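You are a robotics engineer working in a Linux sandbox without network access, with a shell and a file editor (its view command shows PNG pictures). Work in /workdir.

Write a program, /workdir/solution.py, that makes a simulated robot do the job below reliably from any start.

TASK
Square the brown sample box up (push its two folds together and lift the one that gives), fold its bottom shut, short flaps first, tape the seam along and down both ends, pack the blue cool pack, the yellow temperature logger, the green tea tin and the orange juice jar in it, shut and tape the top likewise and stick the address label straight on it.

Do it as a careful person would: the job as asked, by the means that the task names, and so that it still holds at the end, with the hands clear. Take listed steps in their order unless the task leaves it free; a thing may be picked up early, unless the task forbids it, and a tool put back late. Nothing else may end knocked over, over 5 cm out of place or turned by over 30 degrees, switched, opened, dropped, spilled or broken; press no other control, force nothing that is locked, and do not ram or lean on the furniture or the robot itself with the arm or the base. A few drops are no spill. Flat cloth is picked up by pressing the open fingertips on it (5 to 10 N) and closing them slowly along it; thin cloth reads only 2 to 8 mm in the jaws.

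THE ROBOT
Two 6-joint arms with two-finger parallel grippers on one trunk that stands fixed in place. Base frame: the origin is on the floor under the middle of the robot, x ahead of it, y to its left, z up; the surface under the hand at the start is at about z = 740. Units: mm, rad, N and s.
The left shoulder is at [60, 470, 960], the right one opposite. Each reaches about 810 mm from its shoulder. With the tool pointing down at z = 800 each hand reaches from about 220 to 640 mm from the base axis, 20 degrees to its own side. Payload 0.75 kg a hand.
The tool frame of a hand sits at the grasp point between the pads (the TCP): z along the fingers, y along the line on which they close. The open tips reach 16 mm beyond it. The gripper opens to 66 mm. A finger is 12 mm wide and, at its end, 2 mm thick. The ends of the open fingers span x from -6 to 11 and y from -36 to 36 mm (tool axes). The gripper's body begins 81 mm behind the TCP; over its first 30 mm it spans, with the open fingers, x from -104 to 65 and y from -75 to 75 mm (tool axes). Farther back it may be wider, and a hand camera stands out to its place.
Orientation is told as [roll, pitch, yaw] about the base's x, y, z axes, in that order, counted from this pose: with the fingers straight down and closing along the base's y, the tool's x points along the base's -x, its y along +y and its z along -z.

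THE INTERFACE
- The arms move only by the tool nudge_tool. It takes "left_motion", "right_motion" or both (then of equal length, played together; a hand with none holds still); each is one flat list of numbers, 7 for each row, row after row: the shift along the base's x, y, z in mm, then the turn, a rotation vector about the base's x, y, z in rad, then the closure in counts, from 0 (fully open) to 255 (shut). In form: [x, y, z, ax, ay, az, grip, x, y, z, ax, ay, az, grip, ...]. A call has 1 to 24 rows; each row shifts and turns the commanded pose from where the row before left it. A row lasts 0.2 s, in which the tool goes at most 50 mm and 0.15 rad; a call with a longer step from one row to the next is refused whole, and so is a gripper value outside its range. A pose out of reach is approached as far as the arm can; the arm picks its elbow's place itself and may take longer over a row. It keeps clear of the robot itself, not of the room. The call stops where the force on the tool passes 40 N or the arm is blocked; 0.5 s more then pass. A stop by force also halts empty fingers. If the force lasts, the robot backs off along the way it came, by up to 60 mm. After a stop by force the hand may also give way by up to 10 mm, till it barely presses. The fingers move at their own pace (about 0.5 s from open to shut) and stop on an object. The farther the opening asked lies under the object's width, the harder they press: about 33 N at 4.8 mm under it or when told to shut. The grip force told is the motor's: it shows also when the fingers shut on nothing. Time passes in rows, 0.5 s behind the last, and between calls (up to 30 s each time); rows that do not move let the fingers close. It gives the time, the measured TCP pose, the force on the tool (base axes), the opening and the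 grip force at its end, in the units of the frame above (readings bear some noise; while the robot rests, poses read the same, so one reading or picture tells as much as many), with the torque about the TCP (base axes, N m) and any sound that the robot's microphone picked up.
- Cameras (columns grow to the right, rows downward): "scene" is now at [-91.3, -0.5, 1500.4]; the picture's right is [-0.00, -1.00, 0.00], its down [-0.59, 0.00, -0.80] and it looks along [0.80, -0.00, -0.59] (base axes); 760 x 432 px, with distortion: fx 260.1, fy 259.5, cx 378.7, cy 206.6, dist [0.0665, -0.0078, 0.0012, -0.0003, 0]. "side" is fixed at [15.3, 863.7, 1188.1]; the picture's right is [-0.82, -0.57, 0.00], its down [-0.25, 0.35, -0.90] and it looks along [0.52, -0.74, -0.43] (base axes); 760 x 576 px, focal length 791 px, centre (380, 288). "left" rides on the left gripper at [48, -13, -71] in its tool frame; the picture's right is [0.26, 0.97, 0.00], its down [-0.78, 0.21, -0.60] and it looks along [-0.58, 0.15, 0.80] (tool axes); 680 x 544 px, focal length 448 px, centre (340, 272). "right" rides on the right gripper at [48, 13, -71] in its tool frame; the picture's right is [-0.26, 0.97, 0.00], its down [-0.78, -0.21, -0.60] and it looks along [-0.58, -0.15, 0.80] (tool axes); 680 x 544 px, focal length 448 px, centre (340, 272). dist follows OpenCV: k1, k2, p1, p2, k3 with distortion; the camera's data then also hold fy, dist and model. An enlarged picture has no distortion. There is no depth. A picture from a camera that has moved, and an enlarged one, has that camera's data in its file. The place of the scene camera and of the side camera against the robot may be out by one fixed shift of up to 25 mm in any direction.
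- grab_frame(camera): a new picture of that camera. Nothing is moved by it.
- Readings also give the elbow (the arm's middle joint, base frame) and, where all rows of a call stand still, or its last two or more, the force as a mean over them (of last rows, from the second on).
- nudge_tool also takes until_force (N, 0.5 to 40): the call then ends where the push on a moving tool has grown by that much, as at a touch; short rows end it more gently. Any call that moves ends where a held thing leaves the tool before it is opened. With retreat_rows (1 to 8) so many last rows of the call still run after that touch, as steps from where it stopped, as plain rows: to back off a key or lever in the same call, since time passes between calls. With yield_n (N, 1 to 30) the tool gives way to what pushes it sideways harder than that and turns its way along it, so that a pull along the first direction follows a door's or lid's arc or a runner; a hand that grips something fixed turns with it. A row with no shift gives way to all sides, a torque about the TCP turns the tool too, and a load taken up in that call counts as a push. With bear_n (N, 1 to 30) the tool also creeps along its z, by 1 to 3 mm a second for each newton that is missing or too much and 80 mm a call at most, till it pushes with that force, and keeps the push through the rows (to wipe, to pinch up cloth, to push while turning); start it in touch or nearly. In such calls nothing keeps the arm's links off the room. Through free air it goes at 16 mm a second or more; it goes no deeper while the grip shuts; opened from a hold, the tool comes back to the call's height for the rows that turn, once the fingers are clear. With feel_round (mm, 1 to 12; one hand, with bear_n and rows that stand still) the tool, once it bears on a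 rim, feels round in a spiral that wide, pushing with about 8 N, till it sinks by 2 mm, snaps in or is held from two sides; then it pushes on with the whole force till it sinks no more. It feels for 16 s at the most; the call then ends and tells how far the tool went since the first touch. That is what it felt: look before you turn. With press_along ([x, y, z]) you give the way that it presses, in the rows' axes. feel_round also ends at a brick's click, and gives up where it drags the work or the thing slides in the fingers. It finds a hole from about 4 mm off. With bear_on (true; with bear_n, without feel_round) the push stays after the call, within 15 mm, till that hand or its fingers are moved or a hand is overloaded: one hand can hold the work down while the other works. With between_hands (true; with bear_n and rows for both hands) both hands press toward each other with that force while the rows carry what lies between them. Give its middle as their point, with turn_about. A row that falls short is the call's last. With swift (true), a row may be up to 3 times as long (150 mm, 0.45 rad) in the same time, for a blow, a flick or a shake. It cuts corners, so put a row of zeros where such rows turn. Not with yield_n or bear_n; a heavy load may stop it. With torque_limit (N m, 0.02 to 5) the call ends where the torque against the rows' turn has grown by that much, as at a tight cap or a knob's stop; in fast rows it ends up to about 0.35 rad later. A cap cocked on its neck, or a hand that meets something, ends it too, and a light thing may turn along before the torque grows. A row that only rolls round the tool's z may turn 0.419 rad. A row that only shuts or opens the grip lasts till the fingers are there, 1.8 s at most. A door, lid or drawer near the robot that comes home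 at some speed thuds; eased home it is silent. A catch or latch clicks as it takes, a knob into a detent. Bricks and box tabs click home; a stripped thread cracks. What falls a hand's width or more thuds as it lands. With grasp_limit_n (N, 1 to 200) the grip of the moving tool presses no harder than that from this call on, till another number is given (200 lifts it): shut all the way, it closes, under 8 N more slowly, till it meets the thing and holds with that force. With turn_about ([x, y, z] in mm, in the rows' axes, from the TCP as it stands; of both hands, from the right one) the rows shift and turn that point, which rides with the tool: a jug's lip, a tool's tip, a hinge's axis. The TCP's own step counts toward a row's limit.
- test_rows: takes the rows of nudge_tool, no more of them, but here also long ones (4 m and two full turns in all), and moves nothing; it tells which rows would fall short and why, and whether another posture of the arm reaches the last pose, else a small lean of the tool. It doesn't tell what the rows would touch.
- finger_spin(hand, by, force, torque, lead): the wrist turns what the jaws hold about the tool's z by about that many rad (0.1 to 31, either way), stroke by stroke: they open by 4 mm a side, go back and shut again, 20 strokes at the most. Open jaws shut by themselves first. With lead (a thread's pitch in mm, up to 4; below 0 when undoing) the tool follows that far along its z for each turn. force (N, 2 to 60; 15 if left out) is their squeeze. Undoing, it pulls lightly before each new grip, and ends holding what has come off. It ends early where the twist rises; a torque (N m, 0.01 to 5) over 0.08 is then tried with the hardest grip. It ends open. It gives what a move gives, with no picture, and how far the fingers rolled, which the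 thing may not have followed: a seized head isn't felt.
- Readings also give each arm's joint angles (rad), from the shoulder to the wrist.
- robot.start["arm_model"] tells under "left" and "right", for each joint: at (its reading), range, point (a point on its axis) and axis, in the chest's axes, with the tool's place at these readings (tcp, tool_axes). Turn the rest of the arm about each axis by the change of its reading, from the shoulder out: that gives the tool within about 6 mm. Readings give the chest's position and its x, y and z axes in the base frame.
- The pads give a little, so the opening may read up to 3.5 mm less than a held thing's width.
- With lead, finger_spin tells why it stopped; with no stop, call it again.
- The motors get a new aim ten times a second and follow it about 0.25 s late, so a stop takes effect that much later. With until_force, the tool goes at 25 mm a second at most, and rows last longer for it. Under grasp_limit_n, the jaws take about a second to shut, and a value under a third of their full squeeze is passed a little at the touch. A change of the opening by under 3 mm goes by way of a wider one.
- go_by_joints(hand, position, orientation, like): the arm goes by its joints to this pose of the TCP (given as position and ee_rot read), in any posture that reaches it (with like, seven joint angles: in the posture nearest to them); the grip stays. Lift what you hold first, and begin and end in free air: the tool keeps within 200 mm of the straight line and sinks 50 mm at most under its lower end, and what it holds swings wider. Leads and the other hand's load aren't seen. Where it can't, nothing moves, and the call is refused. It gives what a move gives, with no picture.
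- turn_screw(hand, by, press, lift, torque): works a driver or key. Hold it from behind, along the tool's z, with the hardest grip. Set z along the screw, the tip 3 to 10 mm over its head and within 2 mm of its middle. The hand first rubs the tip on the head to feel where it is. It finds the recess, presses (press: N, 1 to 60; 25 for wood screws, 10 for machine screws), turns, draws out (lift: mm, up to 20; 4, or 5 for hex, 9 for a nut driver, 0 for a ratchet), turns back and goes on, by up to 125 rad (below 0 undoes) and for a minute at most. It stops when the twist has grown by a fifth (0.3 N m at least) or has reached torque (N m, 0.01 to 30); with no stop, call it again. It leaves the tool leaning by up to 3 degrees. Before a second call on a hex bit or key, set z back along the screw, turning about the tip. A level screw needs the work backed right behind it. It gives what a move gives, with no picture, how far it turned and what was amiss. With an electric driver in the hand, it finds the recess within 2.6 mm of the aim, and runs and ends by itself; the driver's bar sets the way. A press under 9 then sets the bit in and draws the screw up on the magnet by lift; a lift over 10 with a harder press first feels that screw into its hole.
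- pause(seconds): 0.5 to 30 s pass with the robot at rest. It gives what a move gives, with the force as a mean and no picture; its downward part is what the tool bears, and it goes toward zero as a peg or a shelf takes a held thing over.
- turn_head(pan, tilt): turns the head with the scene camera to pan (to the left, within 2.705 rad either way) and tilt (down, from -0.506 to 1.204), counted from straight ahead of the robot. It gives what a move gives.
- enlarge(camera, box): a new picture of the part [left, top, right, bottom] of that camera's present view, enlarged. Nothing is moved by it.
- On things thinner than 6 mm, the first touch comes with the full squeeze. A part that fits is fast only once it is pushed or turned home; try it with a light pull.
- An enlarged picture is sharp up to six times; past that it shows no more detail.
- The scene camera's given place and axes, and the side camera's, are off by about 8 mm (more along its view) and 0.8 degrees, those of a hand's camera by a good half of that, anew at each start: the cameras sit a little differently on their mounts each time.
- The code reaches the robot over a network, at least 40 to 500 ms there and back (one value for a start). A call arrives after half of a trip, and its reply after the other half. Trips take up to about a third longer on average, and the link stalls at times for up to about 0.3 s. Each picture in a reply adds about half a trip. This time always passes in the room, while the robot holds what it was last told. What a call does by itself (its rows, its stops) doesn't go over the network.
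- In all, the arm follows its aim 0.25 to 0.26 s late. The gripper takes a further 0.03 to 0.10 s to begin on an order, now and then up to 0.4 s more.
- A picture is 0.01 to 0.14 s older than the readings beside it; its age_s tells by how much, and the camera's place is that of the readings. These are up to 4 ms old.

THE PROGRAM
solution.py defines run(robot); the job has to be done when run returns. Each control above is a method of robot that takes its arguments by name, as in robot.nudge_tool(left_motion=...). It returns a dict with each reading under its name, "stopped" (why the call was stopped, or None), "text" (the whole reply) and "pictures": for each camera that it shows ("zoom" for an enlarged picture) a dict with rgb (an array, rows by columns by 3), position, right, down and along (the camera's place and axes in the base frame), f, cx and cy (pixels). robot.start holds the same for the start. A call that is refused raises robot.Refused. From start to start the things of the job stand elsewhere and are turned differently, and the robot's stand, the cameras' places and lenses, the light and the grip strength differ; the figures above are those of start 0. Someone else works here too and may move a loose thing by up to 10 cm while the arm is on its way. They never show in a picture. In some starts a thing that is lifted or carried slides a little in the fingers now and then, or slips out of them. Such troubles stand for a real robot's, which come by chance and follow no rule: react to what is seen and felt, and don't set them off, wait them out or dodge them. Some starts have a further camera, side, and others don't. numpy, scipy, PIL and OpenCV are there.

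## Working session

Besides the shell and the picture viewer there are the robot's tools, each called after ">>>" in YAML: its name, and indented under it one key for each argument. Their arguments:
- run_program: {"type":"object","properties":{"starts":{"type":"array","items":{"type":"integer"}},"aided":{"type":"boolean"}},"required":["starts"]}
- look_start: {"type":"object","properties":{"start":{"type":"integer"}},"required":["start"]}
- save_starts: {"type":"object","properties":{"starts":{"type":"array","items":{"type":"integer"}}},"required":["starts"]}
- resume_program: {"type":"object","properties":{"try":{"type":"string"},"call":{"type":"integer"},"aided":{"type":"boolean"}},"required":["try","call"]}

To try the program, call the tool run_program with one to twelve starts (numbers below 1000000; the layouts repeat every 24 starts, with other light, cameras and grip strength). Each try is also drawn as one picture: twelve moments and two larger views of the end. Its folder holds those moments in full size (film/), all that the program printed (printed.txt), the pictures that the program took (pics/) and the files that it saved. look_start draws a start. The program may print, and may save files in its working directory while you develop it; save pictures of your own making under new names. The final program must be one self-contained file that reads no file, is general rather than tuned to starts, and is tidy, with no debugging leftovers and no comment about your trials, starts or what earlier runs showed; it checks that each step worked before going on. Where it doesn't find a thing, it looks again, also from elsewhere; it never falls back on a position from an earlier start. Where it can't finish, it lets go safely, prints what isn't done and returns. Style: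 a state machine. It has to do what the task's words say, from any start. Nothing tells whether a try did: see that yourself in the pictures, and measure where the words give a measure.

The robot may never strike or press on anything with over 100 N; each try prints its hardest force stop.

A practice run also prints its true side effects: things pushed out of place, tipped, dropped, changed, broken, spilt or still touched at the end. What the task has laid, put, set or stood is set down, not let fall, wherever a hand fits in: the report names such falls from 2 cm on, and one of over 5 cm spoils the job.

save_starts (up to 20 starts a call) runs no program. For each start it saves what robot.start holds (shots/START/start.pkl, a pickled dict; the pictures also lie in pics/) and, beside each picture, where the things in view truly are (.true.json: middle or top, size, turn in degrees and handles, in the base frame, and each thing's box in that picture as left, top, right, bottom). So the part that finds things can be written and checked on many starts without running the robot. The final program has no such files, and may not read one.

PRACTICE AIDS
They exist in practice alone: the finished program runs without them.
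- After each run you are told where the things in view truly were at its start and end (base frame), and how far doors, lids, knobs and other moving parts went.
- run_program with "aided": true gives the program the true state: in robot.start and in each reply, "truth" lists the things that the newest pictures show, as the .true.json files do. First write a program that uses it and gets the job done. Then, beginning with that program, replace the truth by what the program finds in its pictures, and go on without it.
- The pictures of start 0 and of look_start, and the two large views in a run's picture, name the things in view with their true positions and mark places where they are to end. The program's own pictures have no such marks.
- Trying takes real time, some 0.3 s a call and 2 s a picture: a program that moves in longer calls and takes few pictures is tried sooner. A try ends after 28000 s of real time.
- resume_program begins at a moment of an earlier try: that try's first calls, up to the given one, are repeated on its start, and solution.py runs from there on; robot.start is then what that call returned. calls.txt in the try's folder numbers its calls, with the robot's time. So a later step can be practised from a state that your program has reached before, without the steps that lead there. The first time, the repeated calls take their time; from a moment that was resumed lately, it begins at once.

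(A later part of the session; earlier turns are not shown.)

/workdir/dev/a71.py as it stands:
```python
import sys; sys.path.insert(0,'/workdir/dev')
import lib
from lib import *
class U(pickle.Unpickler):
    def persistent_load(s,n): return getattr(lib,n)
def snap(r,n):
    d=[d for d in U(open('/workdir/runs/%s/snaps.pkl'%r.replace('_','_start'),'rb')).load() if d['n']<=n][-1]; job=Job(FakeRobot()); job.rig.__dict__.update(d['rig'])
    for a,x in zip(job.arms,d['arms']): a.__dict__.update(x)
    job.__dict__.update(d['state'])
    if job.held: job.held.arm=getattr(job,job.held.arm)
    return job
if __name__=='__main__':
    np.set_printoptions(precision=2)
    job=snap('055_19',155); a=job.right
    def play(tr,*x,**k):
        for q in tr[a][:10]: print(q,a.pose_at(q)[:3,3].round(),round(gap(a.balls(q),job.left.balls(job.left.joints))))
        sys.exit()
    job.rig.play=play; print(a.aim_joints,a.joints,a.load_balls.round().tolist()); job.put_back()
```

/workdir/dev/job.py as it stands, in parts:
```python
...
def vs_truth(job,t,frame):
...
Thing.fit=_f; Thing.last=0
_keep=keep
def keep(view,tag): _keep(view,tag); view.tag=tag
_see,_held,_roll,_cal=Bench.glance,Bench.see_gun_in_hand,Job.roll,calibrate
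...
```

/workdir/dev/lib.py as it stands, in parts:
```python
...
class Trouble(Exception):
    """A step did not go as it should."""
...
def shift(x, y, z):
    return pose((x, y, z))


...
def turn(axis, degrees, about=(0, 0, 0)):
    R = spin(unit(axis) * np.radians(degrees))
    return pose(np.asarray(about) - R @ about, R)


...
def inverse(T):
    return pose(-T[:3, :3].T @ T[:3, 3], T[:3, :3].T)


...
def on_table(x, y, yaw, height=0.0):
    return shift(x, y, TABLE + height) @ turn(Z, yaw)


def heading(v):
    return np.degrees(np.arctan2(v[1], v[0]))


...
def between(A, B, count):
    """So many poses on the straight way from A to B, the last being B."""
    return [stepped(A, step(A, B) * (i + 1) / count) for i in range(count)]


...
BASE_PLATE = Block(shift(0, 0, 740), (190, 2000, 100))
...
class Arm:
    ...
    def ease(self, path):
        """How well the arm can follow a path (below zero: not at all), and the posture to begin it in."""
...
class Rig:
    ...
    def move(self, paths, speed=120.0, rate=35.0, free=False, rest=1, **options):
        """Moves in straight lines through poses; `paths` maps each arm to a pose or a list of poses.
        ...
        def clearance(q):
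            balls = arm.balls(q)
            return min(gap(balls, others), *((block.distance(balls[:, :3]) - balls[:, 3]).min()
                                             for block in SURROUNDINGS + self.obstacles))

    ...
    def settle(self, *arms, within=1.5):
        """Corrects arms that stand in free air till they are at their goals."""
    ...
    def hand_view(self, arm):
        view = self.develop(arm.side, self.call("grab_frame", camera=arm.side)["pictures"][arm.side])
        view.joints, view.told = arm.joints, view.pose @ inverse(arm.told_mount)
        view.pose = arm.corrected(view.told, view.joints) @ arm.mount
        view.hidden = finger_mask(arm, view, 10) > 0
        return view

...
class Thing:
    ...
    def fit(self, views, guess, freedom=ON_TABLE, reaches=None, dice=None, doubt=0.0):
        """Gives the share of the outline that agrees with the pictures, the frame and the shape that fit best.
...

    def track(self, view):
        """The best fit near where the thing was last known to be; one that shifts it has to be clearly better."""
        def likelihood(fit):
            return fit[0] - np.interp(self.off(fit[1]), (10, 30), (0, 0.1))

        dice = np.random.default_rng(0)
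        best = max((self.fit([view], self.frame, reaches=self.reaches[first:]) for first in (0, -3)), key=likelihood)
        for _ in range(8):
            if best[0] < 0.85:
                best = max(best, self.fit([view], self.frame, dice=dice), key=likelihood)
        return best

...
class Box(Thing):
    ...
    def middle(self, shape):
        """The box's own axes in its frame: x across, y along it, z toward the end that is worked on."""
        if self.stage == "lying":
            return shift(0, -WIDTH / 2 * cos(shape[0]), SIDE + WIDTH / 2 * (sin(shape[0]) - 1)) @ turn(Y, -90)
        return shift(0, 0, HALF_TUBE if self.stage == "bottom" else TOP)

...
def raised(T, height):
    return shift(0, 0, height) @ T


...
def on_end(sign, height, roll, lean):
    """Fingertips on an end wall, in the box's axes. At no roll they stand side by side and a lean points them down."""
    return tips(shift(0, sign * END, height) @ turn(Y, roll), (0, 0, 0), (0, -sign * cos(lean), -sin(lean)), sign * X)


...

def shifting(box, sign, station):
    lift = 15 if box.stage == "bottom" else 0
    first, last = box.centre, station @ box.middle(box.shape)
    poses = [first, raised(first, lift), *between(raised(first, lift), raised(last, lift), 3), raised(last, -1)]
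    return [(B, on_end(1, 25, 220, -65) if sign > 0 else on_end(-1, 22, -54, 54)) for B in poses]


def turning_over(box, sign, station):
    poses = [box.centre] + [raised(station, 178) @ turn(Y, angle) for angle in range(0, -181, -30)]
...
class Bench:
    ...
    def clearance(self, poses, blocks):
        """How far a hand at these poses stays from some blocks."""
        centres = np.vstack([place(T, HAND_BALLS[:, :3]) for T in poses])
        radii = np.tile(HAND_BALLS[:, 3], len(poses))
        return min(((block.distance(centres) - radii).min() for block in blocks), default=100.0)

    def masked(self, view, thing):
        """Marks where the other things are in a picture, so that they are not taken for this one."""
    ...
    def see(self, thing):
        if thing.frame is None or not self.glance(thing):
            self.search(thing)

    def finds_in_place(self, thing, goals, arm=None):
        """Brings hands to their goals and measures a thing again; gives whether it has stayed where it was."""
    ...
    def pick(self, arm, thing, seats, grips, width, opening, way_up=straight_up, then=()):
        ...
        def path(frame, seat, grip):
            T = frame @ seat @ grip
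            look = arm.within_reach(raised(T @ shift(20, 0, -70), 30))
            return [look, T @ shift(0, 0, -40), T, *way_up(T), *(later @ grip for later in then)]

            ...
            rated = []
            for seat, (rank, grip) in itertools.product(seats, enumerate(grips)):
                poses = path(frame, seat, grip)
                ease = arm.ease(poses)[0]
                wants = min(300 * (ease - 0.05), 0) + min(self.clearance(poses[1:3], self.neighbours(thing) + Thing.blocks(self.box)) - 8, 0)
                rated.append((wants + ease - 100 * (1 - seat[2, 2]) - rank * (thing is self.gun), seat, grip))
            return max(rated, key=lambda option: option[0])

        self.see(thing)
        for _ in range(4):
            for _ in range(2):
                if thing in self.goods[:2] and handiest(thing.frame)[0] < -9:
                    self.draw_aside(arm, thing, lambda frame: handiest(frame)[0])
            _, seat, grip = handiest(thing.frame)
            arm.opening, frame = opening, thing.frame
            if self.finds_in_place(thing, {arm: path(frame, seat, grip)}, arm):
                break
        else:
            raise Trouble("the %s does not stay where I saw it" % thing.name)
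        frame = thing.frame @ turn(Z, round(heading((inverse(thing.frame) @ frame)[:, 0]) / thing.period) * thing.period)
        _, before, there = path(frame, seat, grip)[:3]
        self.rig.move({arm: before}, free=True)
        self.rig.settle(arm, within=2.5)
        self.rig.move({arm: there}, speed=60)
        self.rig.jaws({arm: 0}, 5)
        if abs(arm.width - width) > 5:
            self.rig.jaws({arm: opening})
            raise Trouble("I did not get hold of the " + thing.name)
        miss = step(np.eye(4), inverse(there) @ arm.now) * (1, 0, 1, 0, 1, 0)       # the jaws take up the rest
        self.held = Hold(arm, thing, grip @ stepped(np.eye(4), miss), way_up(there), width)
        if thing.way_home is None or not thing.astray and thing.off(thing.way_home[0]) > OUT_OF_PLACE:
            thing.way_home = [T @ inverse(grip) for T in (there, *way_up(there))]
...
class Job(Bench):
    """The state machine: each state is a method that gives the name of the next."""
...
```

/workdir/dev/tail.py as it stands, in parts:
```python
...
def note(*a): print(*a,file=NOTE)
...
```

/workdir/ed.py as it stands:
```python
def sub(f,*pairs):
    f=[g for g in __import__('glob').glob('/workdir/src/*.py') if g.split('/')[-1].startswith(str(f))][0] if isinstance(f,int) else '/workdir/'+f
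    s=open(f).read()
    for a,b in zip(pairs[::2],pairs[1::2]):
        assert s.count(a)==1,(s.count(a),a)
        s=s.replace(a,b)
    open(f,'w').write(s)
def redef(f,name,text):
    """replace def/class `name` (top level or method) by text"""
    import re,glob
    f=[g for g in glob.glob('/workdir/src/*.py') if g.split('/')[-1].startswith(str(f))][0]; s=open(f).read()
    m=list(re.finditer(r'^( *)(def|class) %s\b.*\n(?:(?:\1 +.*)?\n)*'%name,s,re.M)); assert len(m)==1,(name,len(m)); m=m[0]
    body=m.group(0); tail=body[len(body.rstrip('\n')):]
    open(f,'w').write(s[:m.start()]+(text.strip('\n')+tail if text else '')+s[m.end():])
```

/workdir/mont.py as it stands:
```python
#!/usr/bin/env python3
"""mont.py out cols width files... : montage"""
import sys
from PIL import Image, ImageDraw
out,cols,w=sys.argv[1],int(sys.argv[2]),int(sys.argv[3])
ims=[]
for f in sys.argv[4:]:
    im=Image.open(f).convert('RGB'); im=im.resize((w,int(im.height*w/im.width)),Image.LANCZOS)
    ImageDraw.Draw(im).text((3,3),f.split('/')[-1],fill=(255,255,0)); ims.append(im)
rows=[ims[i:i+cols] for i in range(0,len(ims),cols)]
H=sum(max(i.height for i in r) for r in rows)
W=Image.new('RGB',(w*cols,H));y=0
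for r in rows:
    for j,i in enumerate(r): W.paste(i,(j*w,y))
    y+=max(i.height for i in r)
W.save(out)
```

>>> resume_program:
  try: "056_start13"
  call: 117
  aided: true

```text
start 13: the program ran to its end; ended at 271 s after 13 calls; force stops 0; side effects: parcel right is still touched; parcel left is still touched; parcel left bottom is still touched; picture: runs/064_start13/film.png
truly, at the start (base frame, mm): brown sample box middle [404.0, 99.0, 742.0], turned -83.0 degrees; blue cool pack middle [604.0, 320.0, 752.0], turned 36.0 degrees; brown sample box inside top [360.0, 94.0, 828.0], turned -83.0 degrees; yellow temperature logger middle [480.0, 380.0, 750.0], turned 111.0 degrees; green tea tin middle [401.0, 324.0, 760.0], turned 171.0 degrees; orange juice jar middle [445.0, 502.0, 770.0], turned 46.0 degrees; address label middle [490.0, -492.0, 815.0], turned -58.0 degrees; brown sample box back bottom flap middle [331.0, -80.0, 752.0], turned to 0.0 degrees (shut 90.0, open 0.0); brown sample box back wall middle [424.0, -69.0, 752.0], turned to 178.0 degrees (shut 90.0, open 0.0); brown sample box front bottom flap middle [311.0, 88.0, 742.0], turned to 0.0 degrees (shut 90.0, open 0.0); brown sample box left bottom flap middle [311.0, 124.0, 749.0], turned to 0.0 degrees (shut 90.0, open 0.0); brown sample box back top flap middle [518.0, -58.0, 752.0], turned to 0.0 degrees (shut 90.0, open 0.0); brown sample box left wall middle [400.0, 134.0, 749.0], turned to 2.0 degrees (shut 90.0, open 0.0); brown sample box front top flap middle [497.0, 111.0, 742.0], turned to 0.0 degrees (shut 90.0, open 0.0); brown sample box left top flap middle [489.0, 145.0, 749.0], turned to 0.0 degrees (shut 90.0, open 0.0); red tape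 gun middle [580.0, -279.0, 769.0], turned 2.0 degrees
truly, at the end (base frame, mm): brown sample box middle [307.0, -88.0, 876.0], turned -40.0 degrees; blue cool pack middle [604.0, 320.0, 752.0], turned 36.0 degrees; brown sample box inside top [363.0, -22.0, 921.0], turned -40.0 degrees; yellow temperature logger middle [480.0, 380.0, 750.0], turned 111.0 degrees; green tea tin middle [401.0, 324.0, 760.0], turned 171.0 degrees; orange juice jar middle [445.0, 502.0, 770.0], turned 46.0 degrees; address label middle [490.0, -492.0, 815.0], turned -58.0 degrees; brown sample box right wall middle [458.0, -103.0, 876.0], turned to 87.7 degrees (shut 90.0, open 0.0); brown sample box left wall middle [272.0, 55.0, 876.0], turned to 87.8 degrees (shut 90.0, open 0.0); brown sample box right bottom flap middle [426.0, -74.0, 927.0], turned to 85.1 degrees (shut 90.0, open 0.0); brown sample box left bottom flap middle [304.0, 26.0, 927.0], turned to 85.3 degrees (shut 90.0, open 0.0); brown sample box right top flap middle [458.0, -102.0, 786.0], turned to 0.5 degrees (shut 90.0, open 0.0); brown sample box left top flap middle [272.0, 55.0, 786.0], turned to 0.2 degrees (shut 90.0, open 0.0); brown sample box front bottom flap middle [307.0, -88.0, 970.0], turned to 0.5 degrees (shut 90.0, open 0.0); brown sample box back wall middle [424.0, 40.0, 876.0], turned to 92.3 degrees (shut 90.0, open 0.0); brown sample box back bottom flap middle [424.0, 40.0, 970.0], turned to 0.0 degrees (shut 90.0, open 0.0)
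truly, parts that move: brown sample box back bottom flap turns from 90 (shut) to 0 (open) degrees: 0 at the start, 0 to 0 on the way, 0 at the end; brown sample box back wall turns from 90 (shut) to 0 (open) degrees: 178 at the start, 45 to 178 on the way, 92.3 at the end; brown sample box front bottom flap turns from 90 (shut) to 0 (open) degrees: 0 at the start, 0 to 0.5 on the way, 0.5 at the end; brown sample box left bottom flap turns from 90 (shut) to 0 (open) degrees: 0 at the start, 0 to 159 on the way, 85.3 at the end; brown sample box back top flap turns from 90 (shut) to 0 (open) degrees: 0 at the start, 0 to 0.4 on the way, 0.4 at the end; brown sample box left wall turns from 90 (shut) to 0 (open) degrees: 2 at the start, 2 to 135 on the way, 87.8 at the end; brown sample box front top flap turns from 90 (shut) to 0 (open) degrees: 0 at the start, -1.6 to 0.4 on the way, -0.9 at the end; brown sample box left top flap turns from 90 (shut) to 0 (open) degrees: 0 at the start, 0 to 0.2 on the way, 0.2 at the end
0 [-2.6 -0.8 -1.6] [ 5.1 -4.1 -0.1] [-12.5  10.1   0.2] [11.8 -5.4 -2.4] [249.0, 27.0, 877.0] [448.0, -113.0, 876.0] [401.0, 27.0, 877.0] bw=92 lbf=85 lw=88 rbf=85 rw=88
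(0, 0, 15) [-0.9 -0.9 -1. ] [ 4.5 -5.  -2.4] [-10.2   8.   -3.5] [ 8.  -8.9 -4.7] [258.0, 37.0, 877.0] [447.0, -116.0, 876.0] [410.0, 26.0, 877.0] bw=92 lbf=85 lw=88 rbf=85 rw=88
(5, 6, 0) [ 1.  -1.4  2.2] [ 5.  -6.2 -3.3] [-4.8 -0.6 -0.9] [  1.8 -10.1   1.8] [263.0, 43.0, 877.0] [450.0, -114.0, 876.0] [415.0, 29.0, 877.0] bw=92 lbf=85 lw=88 rbf=85 rw=88
(5, 6, 0) [ 0.7 -1.4  2.3] [ 3.7 -7.4 -2.8] [-5.1  0.7 -1.7] [  2.  -11.2   0.9] [268.0, 48.0, 877.0] [454.0, -109.0, 876.0] [420.0, 34.0, 877.0] bw=92 lbf=85 lw=88 rbf=85 rw=88
(5, 6, 0) [ 0.4 -0.9  2.5] [ 3.7 -6.7 -2.1] [-3.8  1.  -1.7] [  1.7 -10.4   0.2] [273.0, 55.0, 877.0] [458.0, -103.0, 876.0] [424.0, 40.0, 877.0] bw=92 lbf=85 lw=88 rbf=85 rw=88
(0, 0, -16) [ 0.1 -0.5 10.7] [ 7.6 -2.4 11.4] [-10.7  11.8  13.5] [12.5 -8.3  9.9] [272.0, 55.0, 876.0] [458.0, -102.0, 876.0] [424.0, 40.0, 876.0] bw=92 lbf=85 lw=88 rbf=85 rw=88
ended in done bottom call 130
real 14 cpu 2
```

```bash
cd /workdir && python3 mont.py v/m.png 3 450 $(ls runs/064_start13/views/*.png | sed -n '1,4p;7,8p')
```

```text
(no output)
```

View /workdir/v/m.png

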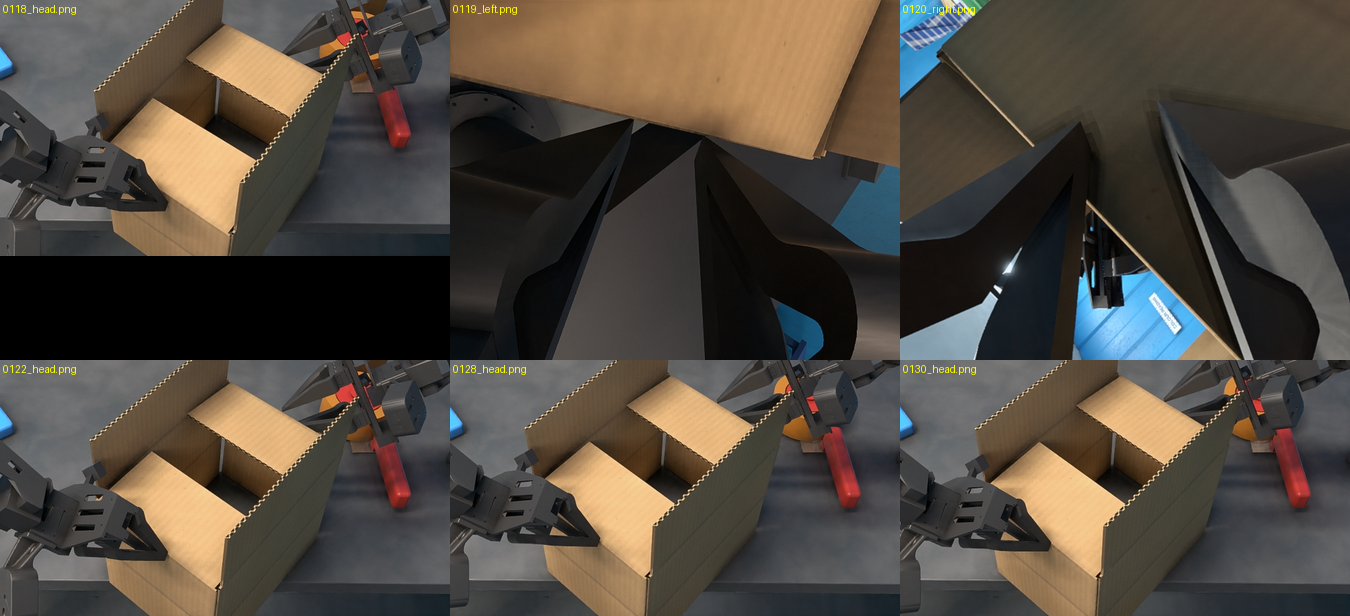

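```bash
cd /workdir && cat > dev/a89.py <<'E'
import sys; sys.path.insert(0,'/workdir/dev')
from a71 import *
job=snap('056_13',89); box=job.box
for h,roll,lean in ((25,220,-65),(8,220,-65),(8,220,-58),(8,220,-52),(8,230,-52),(8,240,-52),(8,235,-45)):
    o=[]
    for x,y in itertools.product((356,396),(-50,0,50)):
        box.frame=on_table(x,y*.6,0); st=on_table(x,y,np.interp(y,(-50,50),(53,61))); arm=job.left; s=1
        H=[(B,on_end(s,h,roll,lean)) for B,_ in shifting(box,s,st)]
        P=[raised(H[0][0]@shift(0,s*40,0)@H[0][1],60),H[0][0]@shift(0,s*22,0)@H[0][1]]+[B@h_ for B,h_ in H]+[H[-1][0]@shift(0,s*22,0)@H[-1][1],raised(H[-1][0]@shift(0,s*40,0)@H[-1][1],60)]
        o.append([arm.ease(P)[0]*100,job.clearance(P,[BASE_PLATE])])
    o=np.array(o); print(h,roll,lean,o.T[0],o.T[1].min())
E
python3 dev/a89.py
```

```text
25 220 -65 [8.2 7.4 6.5 7.8 8.9 8.3] 59.15268765455794
8 220 -65 [10.6 10.7  8.7 15.8 18.2 18.8] 48.365101531343726
8 220 -58 [22.5 19.7 17.4 27.5 25.5 23.9] 47.18403099619457
8 220 -52 [14.8 11.7  8.6 20.5 18.1 16.1] 44.114454420909055
8 230 -52 [27.  25.5 23.5 27.6 27.4 27.3] 36.880813205207616
8 240 -52 [27.4 27.2 26.1 24.4 22.  19.5] 20.874075053164567
8 235 -45 [26.8 16.4  9.3 27.3 27.2 27. ] 19.7244251321314
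```

```bash
cd /workdir && python3 - <<'E'
from ed import *
redef(55,'shifting','''
def shifting(box, sign, station):
    """The box is lifted while it stands on its flaps, and slid once it stands on its bottom."""
    lift, height, roll, lean = (15, 8, 230, -52) if box.stage == "bottom" else (0, 25, 220, -65)
    first, last = box.centre, station @ box.middle(box.shape)
    poses = [first, raised(first, lift), *between(raised(first, lift), raised(last, lift), 3), raised(last, -1)]
    return [(B, on_end(1, height, roll, lean) if sign > 0 else on_end(-1, height - 3, -54, 54)) for B in poses]
''')
sub(60,'''            if self.finds_in_place(thing, {arm: path(frame, seat, grip)}, arm):
                break
        else:
            raise Trouble("the %s does not stay where I saw it" % thing.name)
        frame = thing.frame @ turn(Z, round(heading((inverse(thing.frame) @ frame)[:, 0]) / thing.period) * thing.period)
        _, before, there = path(frame, seat, grip)[:3]
        self.rig.move({arm: before}, free=True)
        self.rig.settle(arm, within=2.5)
''','''            if not self.finds_in_place(thing, {arm: path(frame, seat, grip)}, arm):
                continue
            frame = thing.frame @ turn(Z, round(heading((inverse(thing.frame) @ frame)[:, 0]) / thing.period) * thing.period)
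            look, before, there = path(frame, seat, grip)[:3]
            self.rig.move({arm: before}, free=True)
            self.rig.settle(arm, within=2.5)
            if attempt > 1 or thing.shows_in(self.masked(self.rig.hand_view(arm), thing)):
                break
            self.rig.move({arm: look}, free=True)
            self.see(thing)
        else:
            raise Trouble("the %s does not stay where I saw it" % thing.name)
''','''        self.see(thing)
        for _ in range(4):
            for _ in range(2):''','''        self.see(thing)
        for attempt in range(4):
            for _ in range(2):''')
sub(50,'''    def track(self, view):''','''    def shows_in(self, view):
        """Whether the thing is where it was last known to be, in a picture that may show only a part of it."""
        return self.fit([view], self.frame, (8, 8, 0, 0, 0, 6), (8, 5))[0] > 0.4

    def track(self, view):''')
sub('dev/job.py',"_keep=keep\n","def _si(s,view):\n    q=s.fit([view],s.frame,(8,8,0,0,0,6),(8,5))[0]; note('  M',STATE['rig'].n,'shows',s.name,'%.2f'%q,vs_truth(Job.__new__(Job) if 0 else type('J',(),dict(box=None)),s,s.frame)); return q>.4\nThing.shows_in=_si\n_keep=keep\n")
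E
./b dev/job.py; time ./dryall 2>&1 | tail -30
```

```text
0 jumps 1 214 [('pack', 1999), ('pick', 2300), ('pick', 1456), ('_si', 2263), ('vs_truth', 2252)] ended in pack top call 214 TQ r square_up l far 10.5; DRY FAIL AttributeError("type object 'J' has no attribute 'gun'") [('main', 2310), ('advance', 2136), ('_z', 2238), ('attempt', 2119), ('g', 2232), ('pack', 1999), ('pick', 2300), ('pick', 1456), ('_si', 2263), ('vs_truth', 2252)]
1 jumps 0 114 [('take_gun', 1832), ('lift_gun', 1828), ('pick', 2300), ('pick', 1456), ('_si', 2263), ('vs_truth', 2252)] ended in take_gun bottom call 114 DRY FAIL AttributeError("type object 'J' has no attribute 'gun'") [('main', 2310), ('advance', 2136), ('_z', 2238), ('attempt', 2119), ('g', 2232), ('take_gun', 1832), ('lift_gun', 1828), ('pick', 2300), ('pick', 1456), ('_si', 2263), ('vs_truth', 22
2 jumps 0 222 [('pack', 1999), ('pick', 2300), ('pick', 1456), ('_si', 2263), ('vs_truth', 2252)] ended in pack top call 222 DRY FAIL AttributeError("type object 'J' has no attribute 'gun'") [('main', 2310), ('advance', 2136), ('_z', 2238), ('attempt', 2119), ('g', 2232), ('pack', 1999), ('pick', 2300), ('pick', 1456), ('_si', 2263), ('vs_truth', 2252)]
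3 jumps 0 113 [('take_gun', 1832), ('lift_gun', 1828), ('pick', 2300), ('pick', 1456), ('_si', 2263), ('vs_truth', 2252)] ended in take_gun bottom call 113 DRY FAIL AttributeError("type object 'J' has no attribute 'gun'") [('main', 2310), ('advance', 2136), ('_z', 2238), ('attempt', 2119), ('g', 2232), ('take_gun', 1832), ('lift_gun', 1828), ('pick', 2300), ('pick', 1456), ('_si', 2263), ('vs_truth', 22
4 jumps 0 113 [('take_gun', 1832), ('lift_gun', 1828), ('pick', 2300), ('pick', 1456), ('_si', 2263), ('vs_truth', 2252)] ended in take_gun bottom call 113 DRY FAIL AttributeError("type object 'J' has no attribute 'gun'") [('main', 2310), ('advance', 2136), ('_z', 2238), ('attempt', 2119), ('g', 2232), ('take_gun', 1832), ('lift_gun', 1828), ('pick', 2300), ('pick', 1456), ('_si', 2263), ('vs_truth', 22
5 jumps 0 105 [('take_gun', 1832), ('lift_gun', 1828), ('pick', 2300), ('pick', 1456), ('_si', 2263), ('vs_truth', 2252)] ended in take_gun bottom call 105 DRY FAIL AttributeError("type object 'J' has no attribute 'gun'") [('main', 2310), ('advance', 2136), ('_z', 2238), ('attempt', 2119), ('g', 2232), ('take_gun', 1832), ('lift_gun', 1828), ('pick', 2300), ('pick', 1456), ('_si', 2263), ('vs_truth', 22
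6 jumps 0 105 [('take_gun', 1832), ('lift_gun', 1828), ('pick', 2300), ('pick', 1456), ('_si', 2263), ('vs_truth', 2252)] ended in take_gun bottom call 105 DRY FAIL AttributeError("type object 'J' has no attribute 'gun'") [('main', 2310), ('advance', 2136), ('_z', 2238), ('attempt', 2119), ('g', 2232), ('take_gun', 1832), ('lift_gun', 1828), ('pick', 2300), ('pick', 1456), ('_si', 2263), ('vs_truth', 22
7 jumps 0 113 [('take_gun', 1832), ('lift_gun', 1828), ('pick', 2300), ('pick', 1456), ('_si', 2263), ('vs_truth', 2252)] ended in take_gun bottom call 113 DRY FAIL AttributeError("type object 'J' has no attribute 'gun'") [('main', 2310), ('advance', 2136), ('_z', 2238), ('attempt', 2119), ('g', 2232), ('take_gun', 1832), ('lift_gun', 1828), ('pick', 2300), ('pick', 1456), ('_si', 2263), ('vs_truth', 22
real	1m4.721s
user	2m0.498s
sys	0m4.737s
```

```bash
cd /workdir && python3 - <<'E'
from ed import *
sub('dev/job.py',"Job.__new__(Job) if 0 else type('J',(),dict(box=None))","type('J',(),dict(box=None,gun=STATE['gun']))")
E
./b dev/job.py; time ./dryall 2>&1 | cut -c1-200 | tail -12
```

```text
0 jumps 0 The parcel is done. ended in done top call 464 TQ r square_up l far 10.5; r tape b far 10.6; r tape t far 10.6; dry ok 464 calls 834 s
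1 jumps 1 The parcel is done. ended in done top call 480 TQ r tape b near 10.7; r tape t far 10.7; r tape t near 10.4; dry ok 480 calls 870 s
2 jumps 0 The parcel is done. ended in done top call 473 TQ r tape b far 10.5; dry ok 473 calls 852 s
3 jumps 0 The parcel is done. ended in done top call 479 TQ r tape b near 10.3; r tape t far 10.5; r tape t near 10.7; dry ok 479 calls 872 s
4 jumps 0 The parcel is done. ended in done top call 463 TQ r tape b far 10.3; r tape t far 10.3; dry ok 463 calls 834 s
11 jumps 0 The parcel is done. ended in done top call 476 TQ r tape t far 10.3; dry ok 476 calls 866 s
14 jumps 0 The parcel is done. ended in done top call 485 TQ r tape b far 11.1; r tape b near 10.6; r tape t far 10.8; r tape t near 11.0; dry ok 485 calls 882 s
15 jumps 0 The parcel is done. ended in done top call 478 TQ r tape b far 10.5; r tape t far 10.4; r tape t near 10.2; dry ok 478 calls 855 s
real	3m15.561s
user	5m26.726s
sys	0m9.744s
```

>>> run_program:
  starts: [8,15,16,17,18,20,21,22,23,11,12,14]
  aided: true

```text
start 8: the program ran to its end; ended at 984 s after 537 calls; force stops 0; side effects: none; picture: runs/065_start8/film.png
truly, at the start (base frame, mm): brown sample box middle [490.0, 112.0, 742.0], turned -87.0 degrees; blue cool pack middle [638.0, 383.0, 752.0], turned 141.0 degrees; brown sample box inside top [446.0, 110.0, 828.0], turned -87.0 degrees; yellow temperature logger middle [373.0, 544.0, 750.0], turned -116.0 degrees; green tea tin middle [300.0, 356.0, 760.0], turned 54.0 degrees; orange juice jar middle [521.0, 368.0, 770.0], turned 168.0 degrees; address label middle [407.0, -496.0, 815.0], turned -55.0 degrees; brown sample box back bottom flap middle [405.0, -62.0, 752.0], turned to 0.0 degrees (shut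 90.0, open 0.0); brown sample box right bottom flap middle [411.0, -97.0, 745.0], turned to -0.0 degrees (shut 90.0, open 0.0); brown sample box front bottom flap middle [396.0, 107.0, 742.0], turned to 0.0 degrees (shut 90.0, open 0.0); brown sample box left bottom flap middle [398.0, 143.0, 749.0], turned to 0.0 degrees (shut 90.0, open 0.0); brown sample box back wall middle [499.0, -57.0, 752.0], turned to 178.0 degrees (shut 90.0, open 0.0); brown sample box left wall middle [488.0, 147.0, 749.0], turned to 2.0 degrees (shut 90.0, open 0.0); brown sample box back top flap middle [593.0, -52.0, 752.0], turned to 0.0 degrees (shut 90.0, open 0.0); brown sample box front top flap middle [584.0, 117.0, 742.0], turned to 0.0 degrees (shut 90.0, open 0.0); brown sample box left top flap middle [578.0, 152.0, 749.0], turned to 0.0 degrees (shut 90.0, open 0.0)
truly, at the end (base frame, mm): brown sample box middle [411.0, 44.0, 792.0], turned -34.0 degrees; blue cool pack middle [358.0, -34.0, 759.0], turned 145.0 degrees; brown sample box inside top [362.0, -28.0, 748.0], turned -34.0 degrees; yellow temperature logger middle [352.0, -36.0, 781.0], turned -35.0 degrees; green tea tin middle [395.0, 20.0, 763.0], turned -111.0 degrees; orange juice jar middle [327.0, -80.0, 774.0], turned -34.0 degrees; address label middle [333.0, -64.0, 845.0], turned -125.0 degrees; label feeder middle [428.0, -481.0, 777.0], turned -55.0 degrees; red tape gun middle [458.0, -264.0, 769.0], turned -8.0 degrees
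truly, parts that move: brown sample box back bottom flap turns from 90 (shut) to 0 (open) degrees: 0 at the start, 0 to 90.3 on the way, 90 at the end; brown sample box right bottom flap turns from 90 (shut) to 0 (open) degrees: -0 at the start, -0 to 158.7 on the way, 89.7 at the end; brown sample box front bottom flap turns from 90 (shut) to 0 (open) degrees: 0 at the start, 0 to 90.3 on the way, 90 at the end; brown sample box left bottom flap turns from 90 (shut) to 0 (open) degrees: 0 at the start, 0 to 158.8 on the way, 89.7 at the end; brown sample box back wall turns from 90 (shut) to 0 (open) degrees: 178 at the start, 45 to 178 on the way, 89.9 at the end; brown sample box left wall turns from 90 (shut) to 0 (open) degrees: 2 at the start, 2 to 135 on the way, 90.1 at the end; brown sample box back top flap turns from 90 (shut) to 0 (open) degrees: 0 at the start, -72.7 to 90.3 on the way, 90.3 at the end; brown sample box front top flap turns from 90 (shut) to 0 (open) degrees: 0 at the start, -70.7 to 90.3 on the way, 90.2 at the end
label q 1.0 [-4.3 -1.1 -0.3]
The parcel is done.
ended in done top call 537
real 1073 cpu 39

start 15: the program ran to its end; ended at 1107 s after 638 calls; force stops 0; side effects: none; picture: runs/065_start15/film.png
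truly, at the start (base frame, mm): brown sample box middle [433.0, 133.0, 742.0], turned -79.0 degrees; blue cool pack middle [486.0, 399.0, 752.0], turned -65.0 degrees; brown sample box inside top [389.0, 124.0, 828.0], turned -79.0 degrees; yellow temperature logger middle [694.0, 358.0, 750.0], turned -162.0 degrees; green tea tin middle [391.0, 453.0, 760.0], turned 7.0 degrees; orange juice jar middle [503.0, 520.0, 770.0], turned -28.0 degrees; address label middle [397.0, -409.0, 815.0], turned -114.0 degrees; brown sample box back bottom flap middle [375.0, -52.0, 752.0], turned to 0.0 degrees (shut 90.0, open 0.0); brown sample box left wall middle [426.0, 168.0, 749.0], turned to 2.0 degrees (shut 90.0, open 0.0); brown sample box front bottom flap middle [341.0, 115.0, 742.0], turned to 0.0 degrees (shut 90.0, open 0.0); brown sample box back wall middle [467.0, -33.0, 752.0], turned to 178.0 degrees (shut 90.0, open 0.0); brown sample box left top flap middle [514.0, 186.0, 749.0], turned to 0.0 degrees (shut 90.0, open 0.0); brown sample box left bottom flap middle [338.0, 150.0, 749.0], turned to 0.0 degrees (shut 90.0, open 0.0); brown sample box front top flap middle [525.0, 152.0, 742.0], turned to 0.0 degrees (shut 90.0, open 0.0); brown sample box back top flap middle [558.0, -14.0, 752.0], turned to 0.0 degrees (shut 90.0, open 0.0); red tape gun middle [547.0, -199.0, 769.0], turned -5.0 degrees
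truly, at the end (base frame, mm): brown sample box middle [436.0, 47.0, 792.0], turned -44.0 degrees; blue cool pack middle [371.0, -22.0, 759.0], turned -44.0 degrees; brown sample box inside top [376.0, -16.0, 748.0], turned -44.0 degrees; yellow temperature logger middle [372.0, -21.0, 781.0], turned 134.0 degrees; green tea tin middle [413.0, 27.0, 763.0], turned 158.0 degrees; orange juice jar middle [333.0, -63.0, 774.0], turned 136.0 degrees; address label middle [348.0, -50.0, 845.0], turned -133.0 degrees; label feeder middle [420.0, -419.0, 777.0], turned -114.0 degrees
truly, parts that move: brown sample box back bottom flap turns from 90 (shut) to 0 (open) degrees: 0 at the start, 0 to 90.3 on the way, 90 at the end; brown sample box left wall turns from 90 (shut) to 0 (open) degrees: 2 at the start, 2 to 135 on the way, 90.1 at the end; brown sample box front bottom flap turns from 90 (shut) to 0 (open) degrees: 0 at the start, 0 to 90.3 on the way, 90 at the end; brown sample box back wall turns from 90 (shut) to 0 (open) degrees: 178 at the start, 45 to 178 on the way, 89.9 at the end; brown sample box left top flap turns from 90 (shut) to 0 (open) degrees: 0 at the start, -0.1 to 158.8 on the way, 90 at the end; brown sample box left bottom flap turns from 90 (shut) to 0 (open) degrees: 0 at the start, 0 to 158.8 on the way, 89.7 at the end; brown sample box front top flap turns from 90 (shut) to 0 (open) degrees: 0 at the start, -70.3 to 90.4 on the way, 90.2 at the end; brown sample box back top flap turns from 90 (shut) to 0 (open) degrees: 0 at the start, -71.6 to 90.4 on the way, 90.3 at the end
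186 Trouble in tape: a pose was out of reach
206 Trouble in check_tape: the seam is not taped
label q 1.0 [2.3 1.4 0.2]
The parcel is done.
ended in done top call 638 TQ r tape b near 10.7; r tape t far 10.4;
real 1307 cpu 47

start 16: the program ran to its end; ended at 1078 s after 559 calls; force stops 0; side effects: none; picture: runs/065_start16/film.png
truly, at the start (base frame, mm): brown sample box middle [395.0, 181.0, 742.0], turned -91.0 degrees; blue cool pack middle [480.0, 355.0, 752.0], turned 9.0 degrees; brown sample box inside top [351.0, 181.0, 828.0], turned -91.0 degrees; yellow temperature logger middle [657.0, 423.0, 750.0], turned 55.0 degrees; green tea tin middle [463.0, 456.0, 760.0], turned -178.0 degrees; orange juice jar middle [363.0, 521.0, 770.0], turned -33.0 degrees; address label middle [554.0, -466.0, 815.0], turned -73.0 degrees; brown sample box back wall middle [394.0, 11.0, 752.0], turned to 178.0 degrees (shut 90.0, open 0.0); brown sample box back bottom flap middle [300.0, 12.0, 752.0], turned to 0.0 degrees (shut 90.0, open 0.0); brown sample box back top flap middle [487.0, 10.0, 752.0], turned to 0.0 degrees (shut 90.0, open 0.0); brown sample box front bottom flap middle [301.0, 182.0, 742.0], turned to 0.0 degrees (shut 90.0, open 0.0); brown sample box left wall middle [396.0, 216.0, 749.0], turned to 2.0 degrees (shut 90.0, open 0.0); brown sample box left bottom flap middle [306.0, 217.0, 749.0], turned to 0.0 degrees (shut 90.0, open 0.0); brown sample box front top flap middle [489.0, 180.0, 742.0], turned to 0.0 degrees (shut 90.0, open 0.0); brown sample box left top flap middle [485.0, 215.0, 749.0], turned to 0.0 degrees (shut 90.0, open 0.0); red tape gun middle [494.0, -243.0, 769.0], turned 19.0 degrees
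truly, at the end (base frame, mm): brown sample box middle [426.0, 44.0, 792.0], turned -44.0 degrees; blue cool pack middle [361.0, -24.0, 759.0], turned -44.0 degrees; brown sample box inside top [366.0, -19.0, 748.0], turned -44.0 degrees; yellow temperature logger middle [358.0, -25.0, 781.0], turned -46.0 degrees; green tea tin middle [406.0, 23.0, 763.0], turned -52.0 degrees; orange juice jar middle [322.0, -63.0, 774.0], turned 46.0 degrees; address label middle [332.0, -53.0, 845.0], turned -134.0 degrees; label feeder middle [579.0, -458.0, 777.0], turned -73.0 degrees
truly, parts that move: brown sample box back wall turns from 90 (shut) to 0 (open) degrees: 178 at the start, 45 to 178 on the way, 90.1 at the end; brown sample box back bottom flap turns from 90 (shut) to 0 (open) degrees: 0 at the start, 0 to 90.3 on the way, 90 at the end; brown sample box back top flap turns from 90 (shut) to 0 (open) degrees: 0 at the start, -72.1 to 90.4 on the way, 90.3 at the end; brown sample box front bottom flap turns from 90 (shut) to 0 (open) degrees: 0 at the start, 0 to 90.3 on the way, 90 at the end; brown sample box left wall turns from 90 (shut) to 0 (open) degrees: 2 at the start, 2 to 135 on the way, 89.9 at the end; brown sample box left bottom flap turns from 90 (shut) to 0 (open) degrees: 0 at the start, 0 to 158.8 on the way, 89.7 at the end; brown sample box front top flap turns from 90 (shut) to 0 (open) degrees: 0 at the start, -68.6 to 90.3 on the way, 90.1 at the end; brown sample box left top flap turns from 90 (shut) to 0 (open) degrees: 0 at the start, 0 to 158.8 on the way, 90 at the end
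label q 1.0 [-0.5 -2.8 -0.6]
The parcel is done.
ended in done top call 559
real 1224 cpu 40

start 17: the program ran to its end; ended at 1160 s after 540 calls; force stops 0; side effects: none; picture: runs/065_start17/film.png
truly, at the start (base frame, mm): brown sample box middle [451.0, 75.0, 742.0], turned -96.0 degrees; blue cool pack middle [580.0, 315.0, 752.0], turned 75.0 degrees; brown sample box inside top [407.0, 79.0, 828.0], turned -96.0 degrees; yellow temperature logger middle [391.0, 275.0, 750.0], turned -92.0 degrees; green tea tin middle [413.0, 361.0, 760.0], turned -170.0 degrees; orange juice jar middle [476.0, 282.0, 770.0], turned -148.0 degrees; address label middle [499.0, -524.0, 815.0], turned -94.0 degrees; brown sample box back bottom flap middle [341.0, -85.0, 752.0], turned to 0.0 degrees (shut 90.0, open 0.0); brown sample box back wall middle [435.0, -94.0, 752.0], turned to 178.0 degrees (shut 90.0, open 0.0); brown sample box front bottom flap middle [358.0, 84.0, 742.0], turned to 0.0 degrees (shut 90.0, open 0.0); brown sample box left bottom flap middle [365.0, 119.0, 749.0], turned to 0.0 degrees (shut 90.0, open 0.0); brown sample box left wall middle [454.0, 110.0, 749.0], turned to 2.0 degrees (shut 90.0, open 0.0); brown sample box back top flap middle [528.0, -103.0, 752.0], turned to 0.0 degrees (shut 90.0, open 0.0); brown sample box front top flap middle [544.0, 66.0, 742.0], turned to 0.0 degrees (shut 90.0, open 0.0); red tape gun middle [431.0, -296.0, 769.0], turned 10.0 degrees; brown sample box left top flap middle [544.0, 101.0, 749.0], turned to 0.0 degrees (shut 90.0, open 0.0)
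truly, at the end (base frame, mm): brown sample box middle [416.0, 36.0, 792.0], turned -34.0 degrees; blue cool pack middle [365.0, -41.0, 759.0], turned 146.0 degrees; brown sample box inside top [368.0, -36.0, 748.0], turned -34.0 degrees; yellow temperature logger middle [363.0, -41.0, 781.0], turned 144.0 degrees; green tea tin middle [401.0, 12.0, 763.0], turned -17.0 degrees; orange juice jar middle [333.0, -88.0, 774.0], turned -124.0 degrees; address label middle [345.0, -71.0, 845.0], turned -124.0 degrees; label feeder middle [525.0, -525.0, 777.0], turned -94.0 degrees; red tape gun middle [432.0, -296.0, 769.0], turned 10.0 degrees
truly, parts that move: brown sample box back bottom flap turns from 90 (shut) to 0 (open) degrees: 0 at the start, 0 to 90.4 on the way, 90 at the end; brown sample box back wall turns from 90 (shut) to 0 (open) degrees: 178 at the start, 45 to 178 on the way, 89.7 at the end; brown sample box front bottom flap turns from 90 (shut) to 0 (open) degrees: 0 at the start, 0 to 90.4 on the way, 90 at the end; brown sample box left bottom flap turns from 90 (shut) to 0 (open) degrees: 0 at the start, 0 to 158.7 on the way, 89.7 at the end; brown sample box left wall turns from 90 (shut) to 0 (open) degrees: 2 at the start, 2 to 135 on the way, 90.3 at the end; brown sample box back top flap turns from 90 (shut) to 0 (open) degrees: 0 at the start, -70.1 to 90.4 on the way, 90.3 at the end; brown sample box front top flap turns from 90 (shut) to 0 (open) degrees: 0 at the start, -69.6 to 90.4 on the way, 90.2 at the end; brown sample box left top flap turns from 90 (shut) to 0 (open) degrees: 0 at the start, 0 to 159.1 on the way, 90 at the end
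label q 1.0 [0.  3.  0.1]
The parcel is done.
ended in done top call 540
real 1292 cpu 40

start 18: the program ran to its end; ended at 1480 s after 697 calls; force stops 2, the hardest at 42 N; side effects: none; picture: runs/065_start18/film.png
truly, at the start (base frame, mm): blue cool pack middle [463.0, 279.0, 752.0], turned 38.0 degrees; brown sample box inside top [323.0, 45.0, 828.0], turned -59.0 degrees; yellow temperature logger middle [319.0, 331.0, 750.0], turned 52.0 degrees; green tea tin middle [432.0, 402.0, 760.0], turned -108.0 degrees; orange juice jar middle [596.0, 369.0, 770.0], turned 11.0 degrees; address label middle [366.0, -494.0, 815.0], turned -111.0 degrees; brown sample box back bottom flap middle [369.0, -125.0, 752.0], turned to 0.0 degrees (shut 90.0, open 0.0); brown sample box back wall middle [450.0, -77.0, 752.0], turned to 178.0 degrees (shut 90.0, open 0.0); brown sample box front bottom flap middle [281.0, 20.0, 742.0], turned to 0.0 degrees (shut 90.0, open 0.0); brown sample box left bottom flap middle [267.0, 52.0, 749.0], turned to 0.0 degrees (shut 90.0, open 0.0); brown sample box left wall middle [343.0, 99.0, 749.0], turned to 2.0 degrees (shut 90.0, open 0.0); brown sample box back top flap middle [530.0, -28.0, 752.0], turned to 0.0 degrees (shut 90.0, open 0.0); brown sample box left top flap middle [420.0, 145.0, 749.0], turned to 0.0 degrees (shut 90.0, open 0.0); brown sample box front top flap middle [442.0, 117.0, 742.0], turned to 0.0 degrees (shut 90.0, open 0.0); red tape gun middle [469.0, -336.0, 769.0], turned -1.0 degrees
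truly, at the end (base frame, mm): brown sample box middle [400.0, 39.0, 792.0], turned -34.0 degrees; blue cool pack middle [348.0, -43.0, 759.0], turned -34.0 degrees; brown sample box inside top [351.0, -33.0, 748.0], turned -34.0 degrees; yellow temperature logger middle [347.0, -41.0, 781.0], turned 145.0 degrees; green tea tin middle [388.0, 12.0, 763.0], turned 59.0 degrees; orange juice jar middle [315.0, -85.0, 774.0], turned -125.0 degrees; address label middle [327.0, -71.0, 845.0], turned -123.0 degrees; label feeder middle [390.0, -504.0, 777.0], turned -111.0 degrees; red tape gun middle [472.0, -336.0, 769.0], turned 0.0 degrees
truly, parts that move: brown sample box back bottom flap turns from 90 (shut) to 0 (open) degrees: 0 at the start, 0 to 90.3 on the way, 90 at the end; brown sample box back wall turns from 90 (shut) to 0 (open) degrees: 178 at the start, 45 to 178 on the way, 90.7 at the end; brown sample box front bottom flap turns from 90 (shut) to 0 (open) degrees: 0 at the start, 0 to 90.3 on the way, 90 at the end; brown sample box left bottom flap turns from 90 (shut) to 0 (open) degrees: 0 at the start, 0 to 158.4 on the way, 89.7 at the end; brown sample box left wall turns from 90 (shut) to 0 (open) degrees: 2 at the start, 2 to 135 on the way, 89.3 at the end; brown sample box back top flap turns from 90 (shut) to 0 (open) degrees: 0 at the start, -71.4 to 90.4 on the way, 90.3 at the end; brown sample box left top flap turns from 90 (shut) to 0 (open) degrees: 0 at the start, 0 to 158.7 on the way, 90 at the end; brown sample box front top flap turns from 90 (shut) to 0 (open) degrees: 0 at the start, -67.1 to 90.4 on the way, 90.2 at the end
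66 Trouble in square_up: stopped in row 14 (left hand): the force on the tool passed its limit at 40 N
424 Trouble in pack: I cannot bring the box to its place
437 Trouble in check_packed: the juice jar is not in the box
556 Trouble in take_gun: stopped in row 2 (left hand): the force on the tool passed its limit at 42 N
label q 1.0 [ 0.4 -0.3  0.6]
The parcel is done.
ended in done top call 697 TQ r tape t near 10.2;
real 1540 cpu 49

start 20: the program ran to its end; ended at 1135 s after 605 calls; force stops 0; side effects: none; picture: runs/065_start20/film.png
truly, at the start (base frame, mm): brown sample box middle [415.0, 20.0, 742.0], turned -90.0 degrees; blue cool pack middle [495.0, 310.0, 752.0], turned -104.0 degrees; brown sample box inside top [370.0, 20.0, 828.0], turned -90.0 degrees; yellow temperature logger middle [399.0, 330.0, 750.0], turned -90.0 degrees; green tea tin middle [407.0, 213.0, 760.0], turned 166.0 degrees; orange juice jar middle [250.0, 317.0, 770.0], turned -123.0 degrees; address label middle [410.0, -540.0, 815.0], turned -90.0 degrees; brown sample box back bottom flap middle [321.0, -150.0, 752.0], turned to 0.0 degrees (shut 90.0, open 0.0); brown sample box left bottom flap middle [325.0, 55.0, 749.0], turned to 0.0 degrees (shut 90.0, open 0.0); brown sample box left wall middle [415.0, 55.0, 749.0], turned to 2.0 degrees (shut 90.0, open 0.0); brown sample box front bottom flap middle [321.0, 20.0, 742.0], turned to 0.0 degrees (shut 90.0, open 0.0); brown sample box back wall middle [415.0, -150.0, 752.0], turned to 178.0 degrees (shut 90.0, open 0.0); brown sample box left top flap middle [505.0, 55.0, 749.0], turned to 0.0 degrees (shut 90.0, open 0.0); brown sample box front top flap middle [509.0, 20.0, 742.0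], turned to 0.0 degrees (shut 90.0, open 0.0); brown sample box back top flap middle [509.0, -150.0, 752.0], turned to 0.0 degrees (shut 90.0, open 0.0)
truly, at the end (base frame, mm): brown sample box middle [405.0, 42.0, 792.0], turned -33.0 degrees; blue cool pack middle [354.0, -36.0, 759.0], turned -33.0 degrees; brown sample box inside top [358.0, -30.0, 748.0], turned -33.0 degrees; yellow temperature logger middle [354.0, -37.0, 781.0], turned -34.0 degrees; green tea tin middle [389.0, 19.0, 763.0], turned -8.0 degrees; orange juice jar middle [323.0, -83.0, 774.0], turned -124.0 degrees; address label middle [333.0, -68.0, 845.0], turned -124.0 degrees; label feeder middle [436.0, -540.0, 777.0], turned -90.0 degrees; red tape gun middle [422.0, -381.0, 769.0], turned 5.0 degrees
truly, parts that move: brown sample box back bottom flap turns from 90 (shut) to 0 (open) degrees: 0 at the start, 0 to 90.3 on the way, 90 at the end; brown sample box left bottom flap turns from 90 (shut) to 0 (open) degrees: 0 at the start, 0 to 158.6 on the way, 89.7 at the end; brown sample box left wall turns from 90 (shut) to 0 (open) degrees: 2 at the start, 2 to 134.7 on the way, 89.9 at the end; brown sample box front bottom flap turns from 90 (shut) to 0 (open) degrees: 0 at the start, 0 to 90.3 on the way, 90 at the end; brown sample box back wall turns from 90 (shut) to 0 (open) degrees: 178 at the start, 45.3 to 178 on the way, 90.1 at the end; brown sample box left top flap turns from 90 (shut) to 0 (open) degrees: 0 at the start, 0 to 158.9 on the way, 90 at the end; brown sample box front top flap turns from 90 (shut) to 0 (open) degrees: 0 at the start, -68.1 to 90.4 on the way, 90.2 at the end; brown sample box back top flap turns from 90 (shut) to 0 (open) degrees: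 0 at the start, -71.4 to 90.4 on the way, 90.3 at the end
310 Trouble in pack: stopped in row 8 (left hand): the held thing left the tool
320 Trouble in check_packed: the cool pack is not in the box
label q 1.0 [-1.   0.3 -0.4]
The parcel is done.
ended in done top call 605
real 1242 cpu 44

start 21: the program ran to its end; ended at 1871 s after 904 calls; force stops 0; side effects: none; picture: runs/065_start21/film.png
truly, at the start (base frame, mm): brown sample box middle [470.0, 47.0, 742.0], turned -114.0 degrees; blue cool pack middle [642.0, 286.0, 752.0], turned -85.0 degrees; brown sample box inside top [430.0, 65.0, 828.0], turned -114.0 degrees; yellow temperature logger middle [323.0, 392.0, 750.0], turned 102.0 degrees; green tea tin middle [502.0, 277.0, 760.0], turned -164.0 degrees; orange juice jar middle [401.0, 258.0, 770.0], turned -20.0 degrees; address label middle [519.0, -567.0, 815.0], turned -83.0 degrees; brown sample box back bottom flap middle [316.0, -71.0, 752.0], turned to 0.0 degrees (shut 90.0, open 0.0); brown sample box right bottom flap middle [306.0, -105.0, 745.0], turned to -0.0 degrees (shut 90.0, open 0.0); brown sample box back wall middle [402.0, -109.0, 752.0], turned to 178.0 degrees (shut 90.0, open 0.0); brown sample box front bottom flap middle [384.0, 85.0, 742.0], turned to 0.0 degrees (shut 90.0, open 0.0); brown sample box left bottom flap middle [402.0, 115.0, 749.0], turned to 0.0 degrees (shut 90.0, open 0.0); brown sample box back top flap middle [488.0, -146.0, 752.0], turned to 0.0 degrees (shut 90.0, open 0.0); brown sample box left wall middle [485.0, 79.0, 749.0], turned to 2.0 degrees (shut 90.0, open 0.0); brown sample box front top flap middle [556.0, 9.0, 742.0], turned to 0.0 degrees (shut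 90.0, open 0.0); brown sample box left top flap middle [567.0, 43.0, 749.0], turned to 0.0 degrees (shut 90.0, open 0.0)
truly, at the end (base frame, mm): brown sample box middle [474.0, 85.0, 792.0], turned -41.0 degrees; blue cool pack middle [426.0, 18.0, 759.0], turned -42.0 degrees; brown sample box inside top [417.0, 20.0, 748.0], turned -41.0 degrees; yellow temperature logger middle [376.0, 94.0, 770.0], turned 138.0 degrees; green tea tin middle [464.0, 57.0, 763.0], turned -33.0 degrees; orange juice jar middle [392.0, -31.0, 774.0], turned 142.0 degrees; address label middle [519.0, -567.0, 815.0], turned -83.0 degrees; label feeder middle [545.0, -564.0, 777.0], turned -83.0 degrees; red tape gun middle [559.0, -378.0, 769.0], turned -9.0 degrees; brown sample box left top flap middle [294.0, 126.0, 829.0], turned to -104.3 degrees (shut 90.0, open 0.0)
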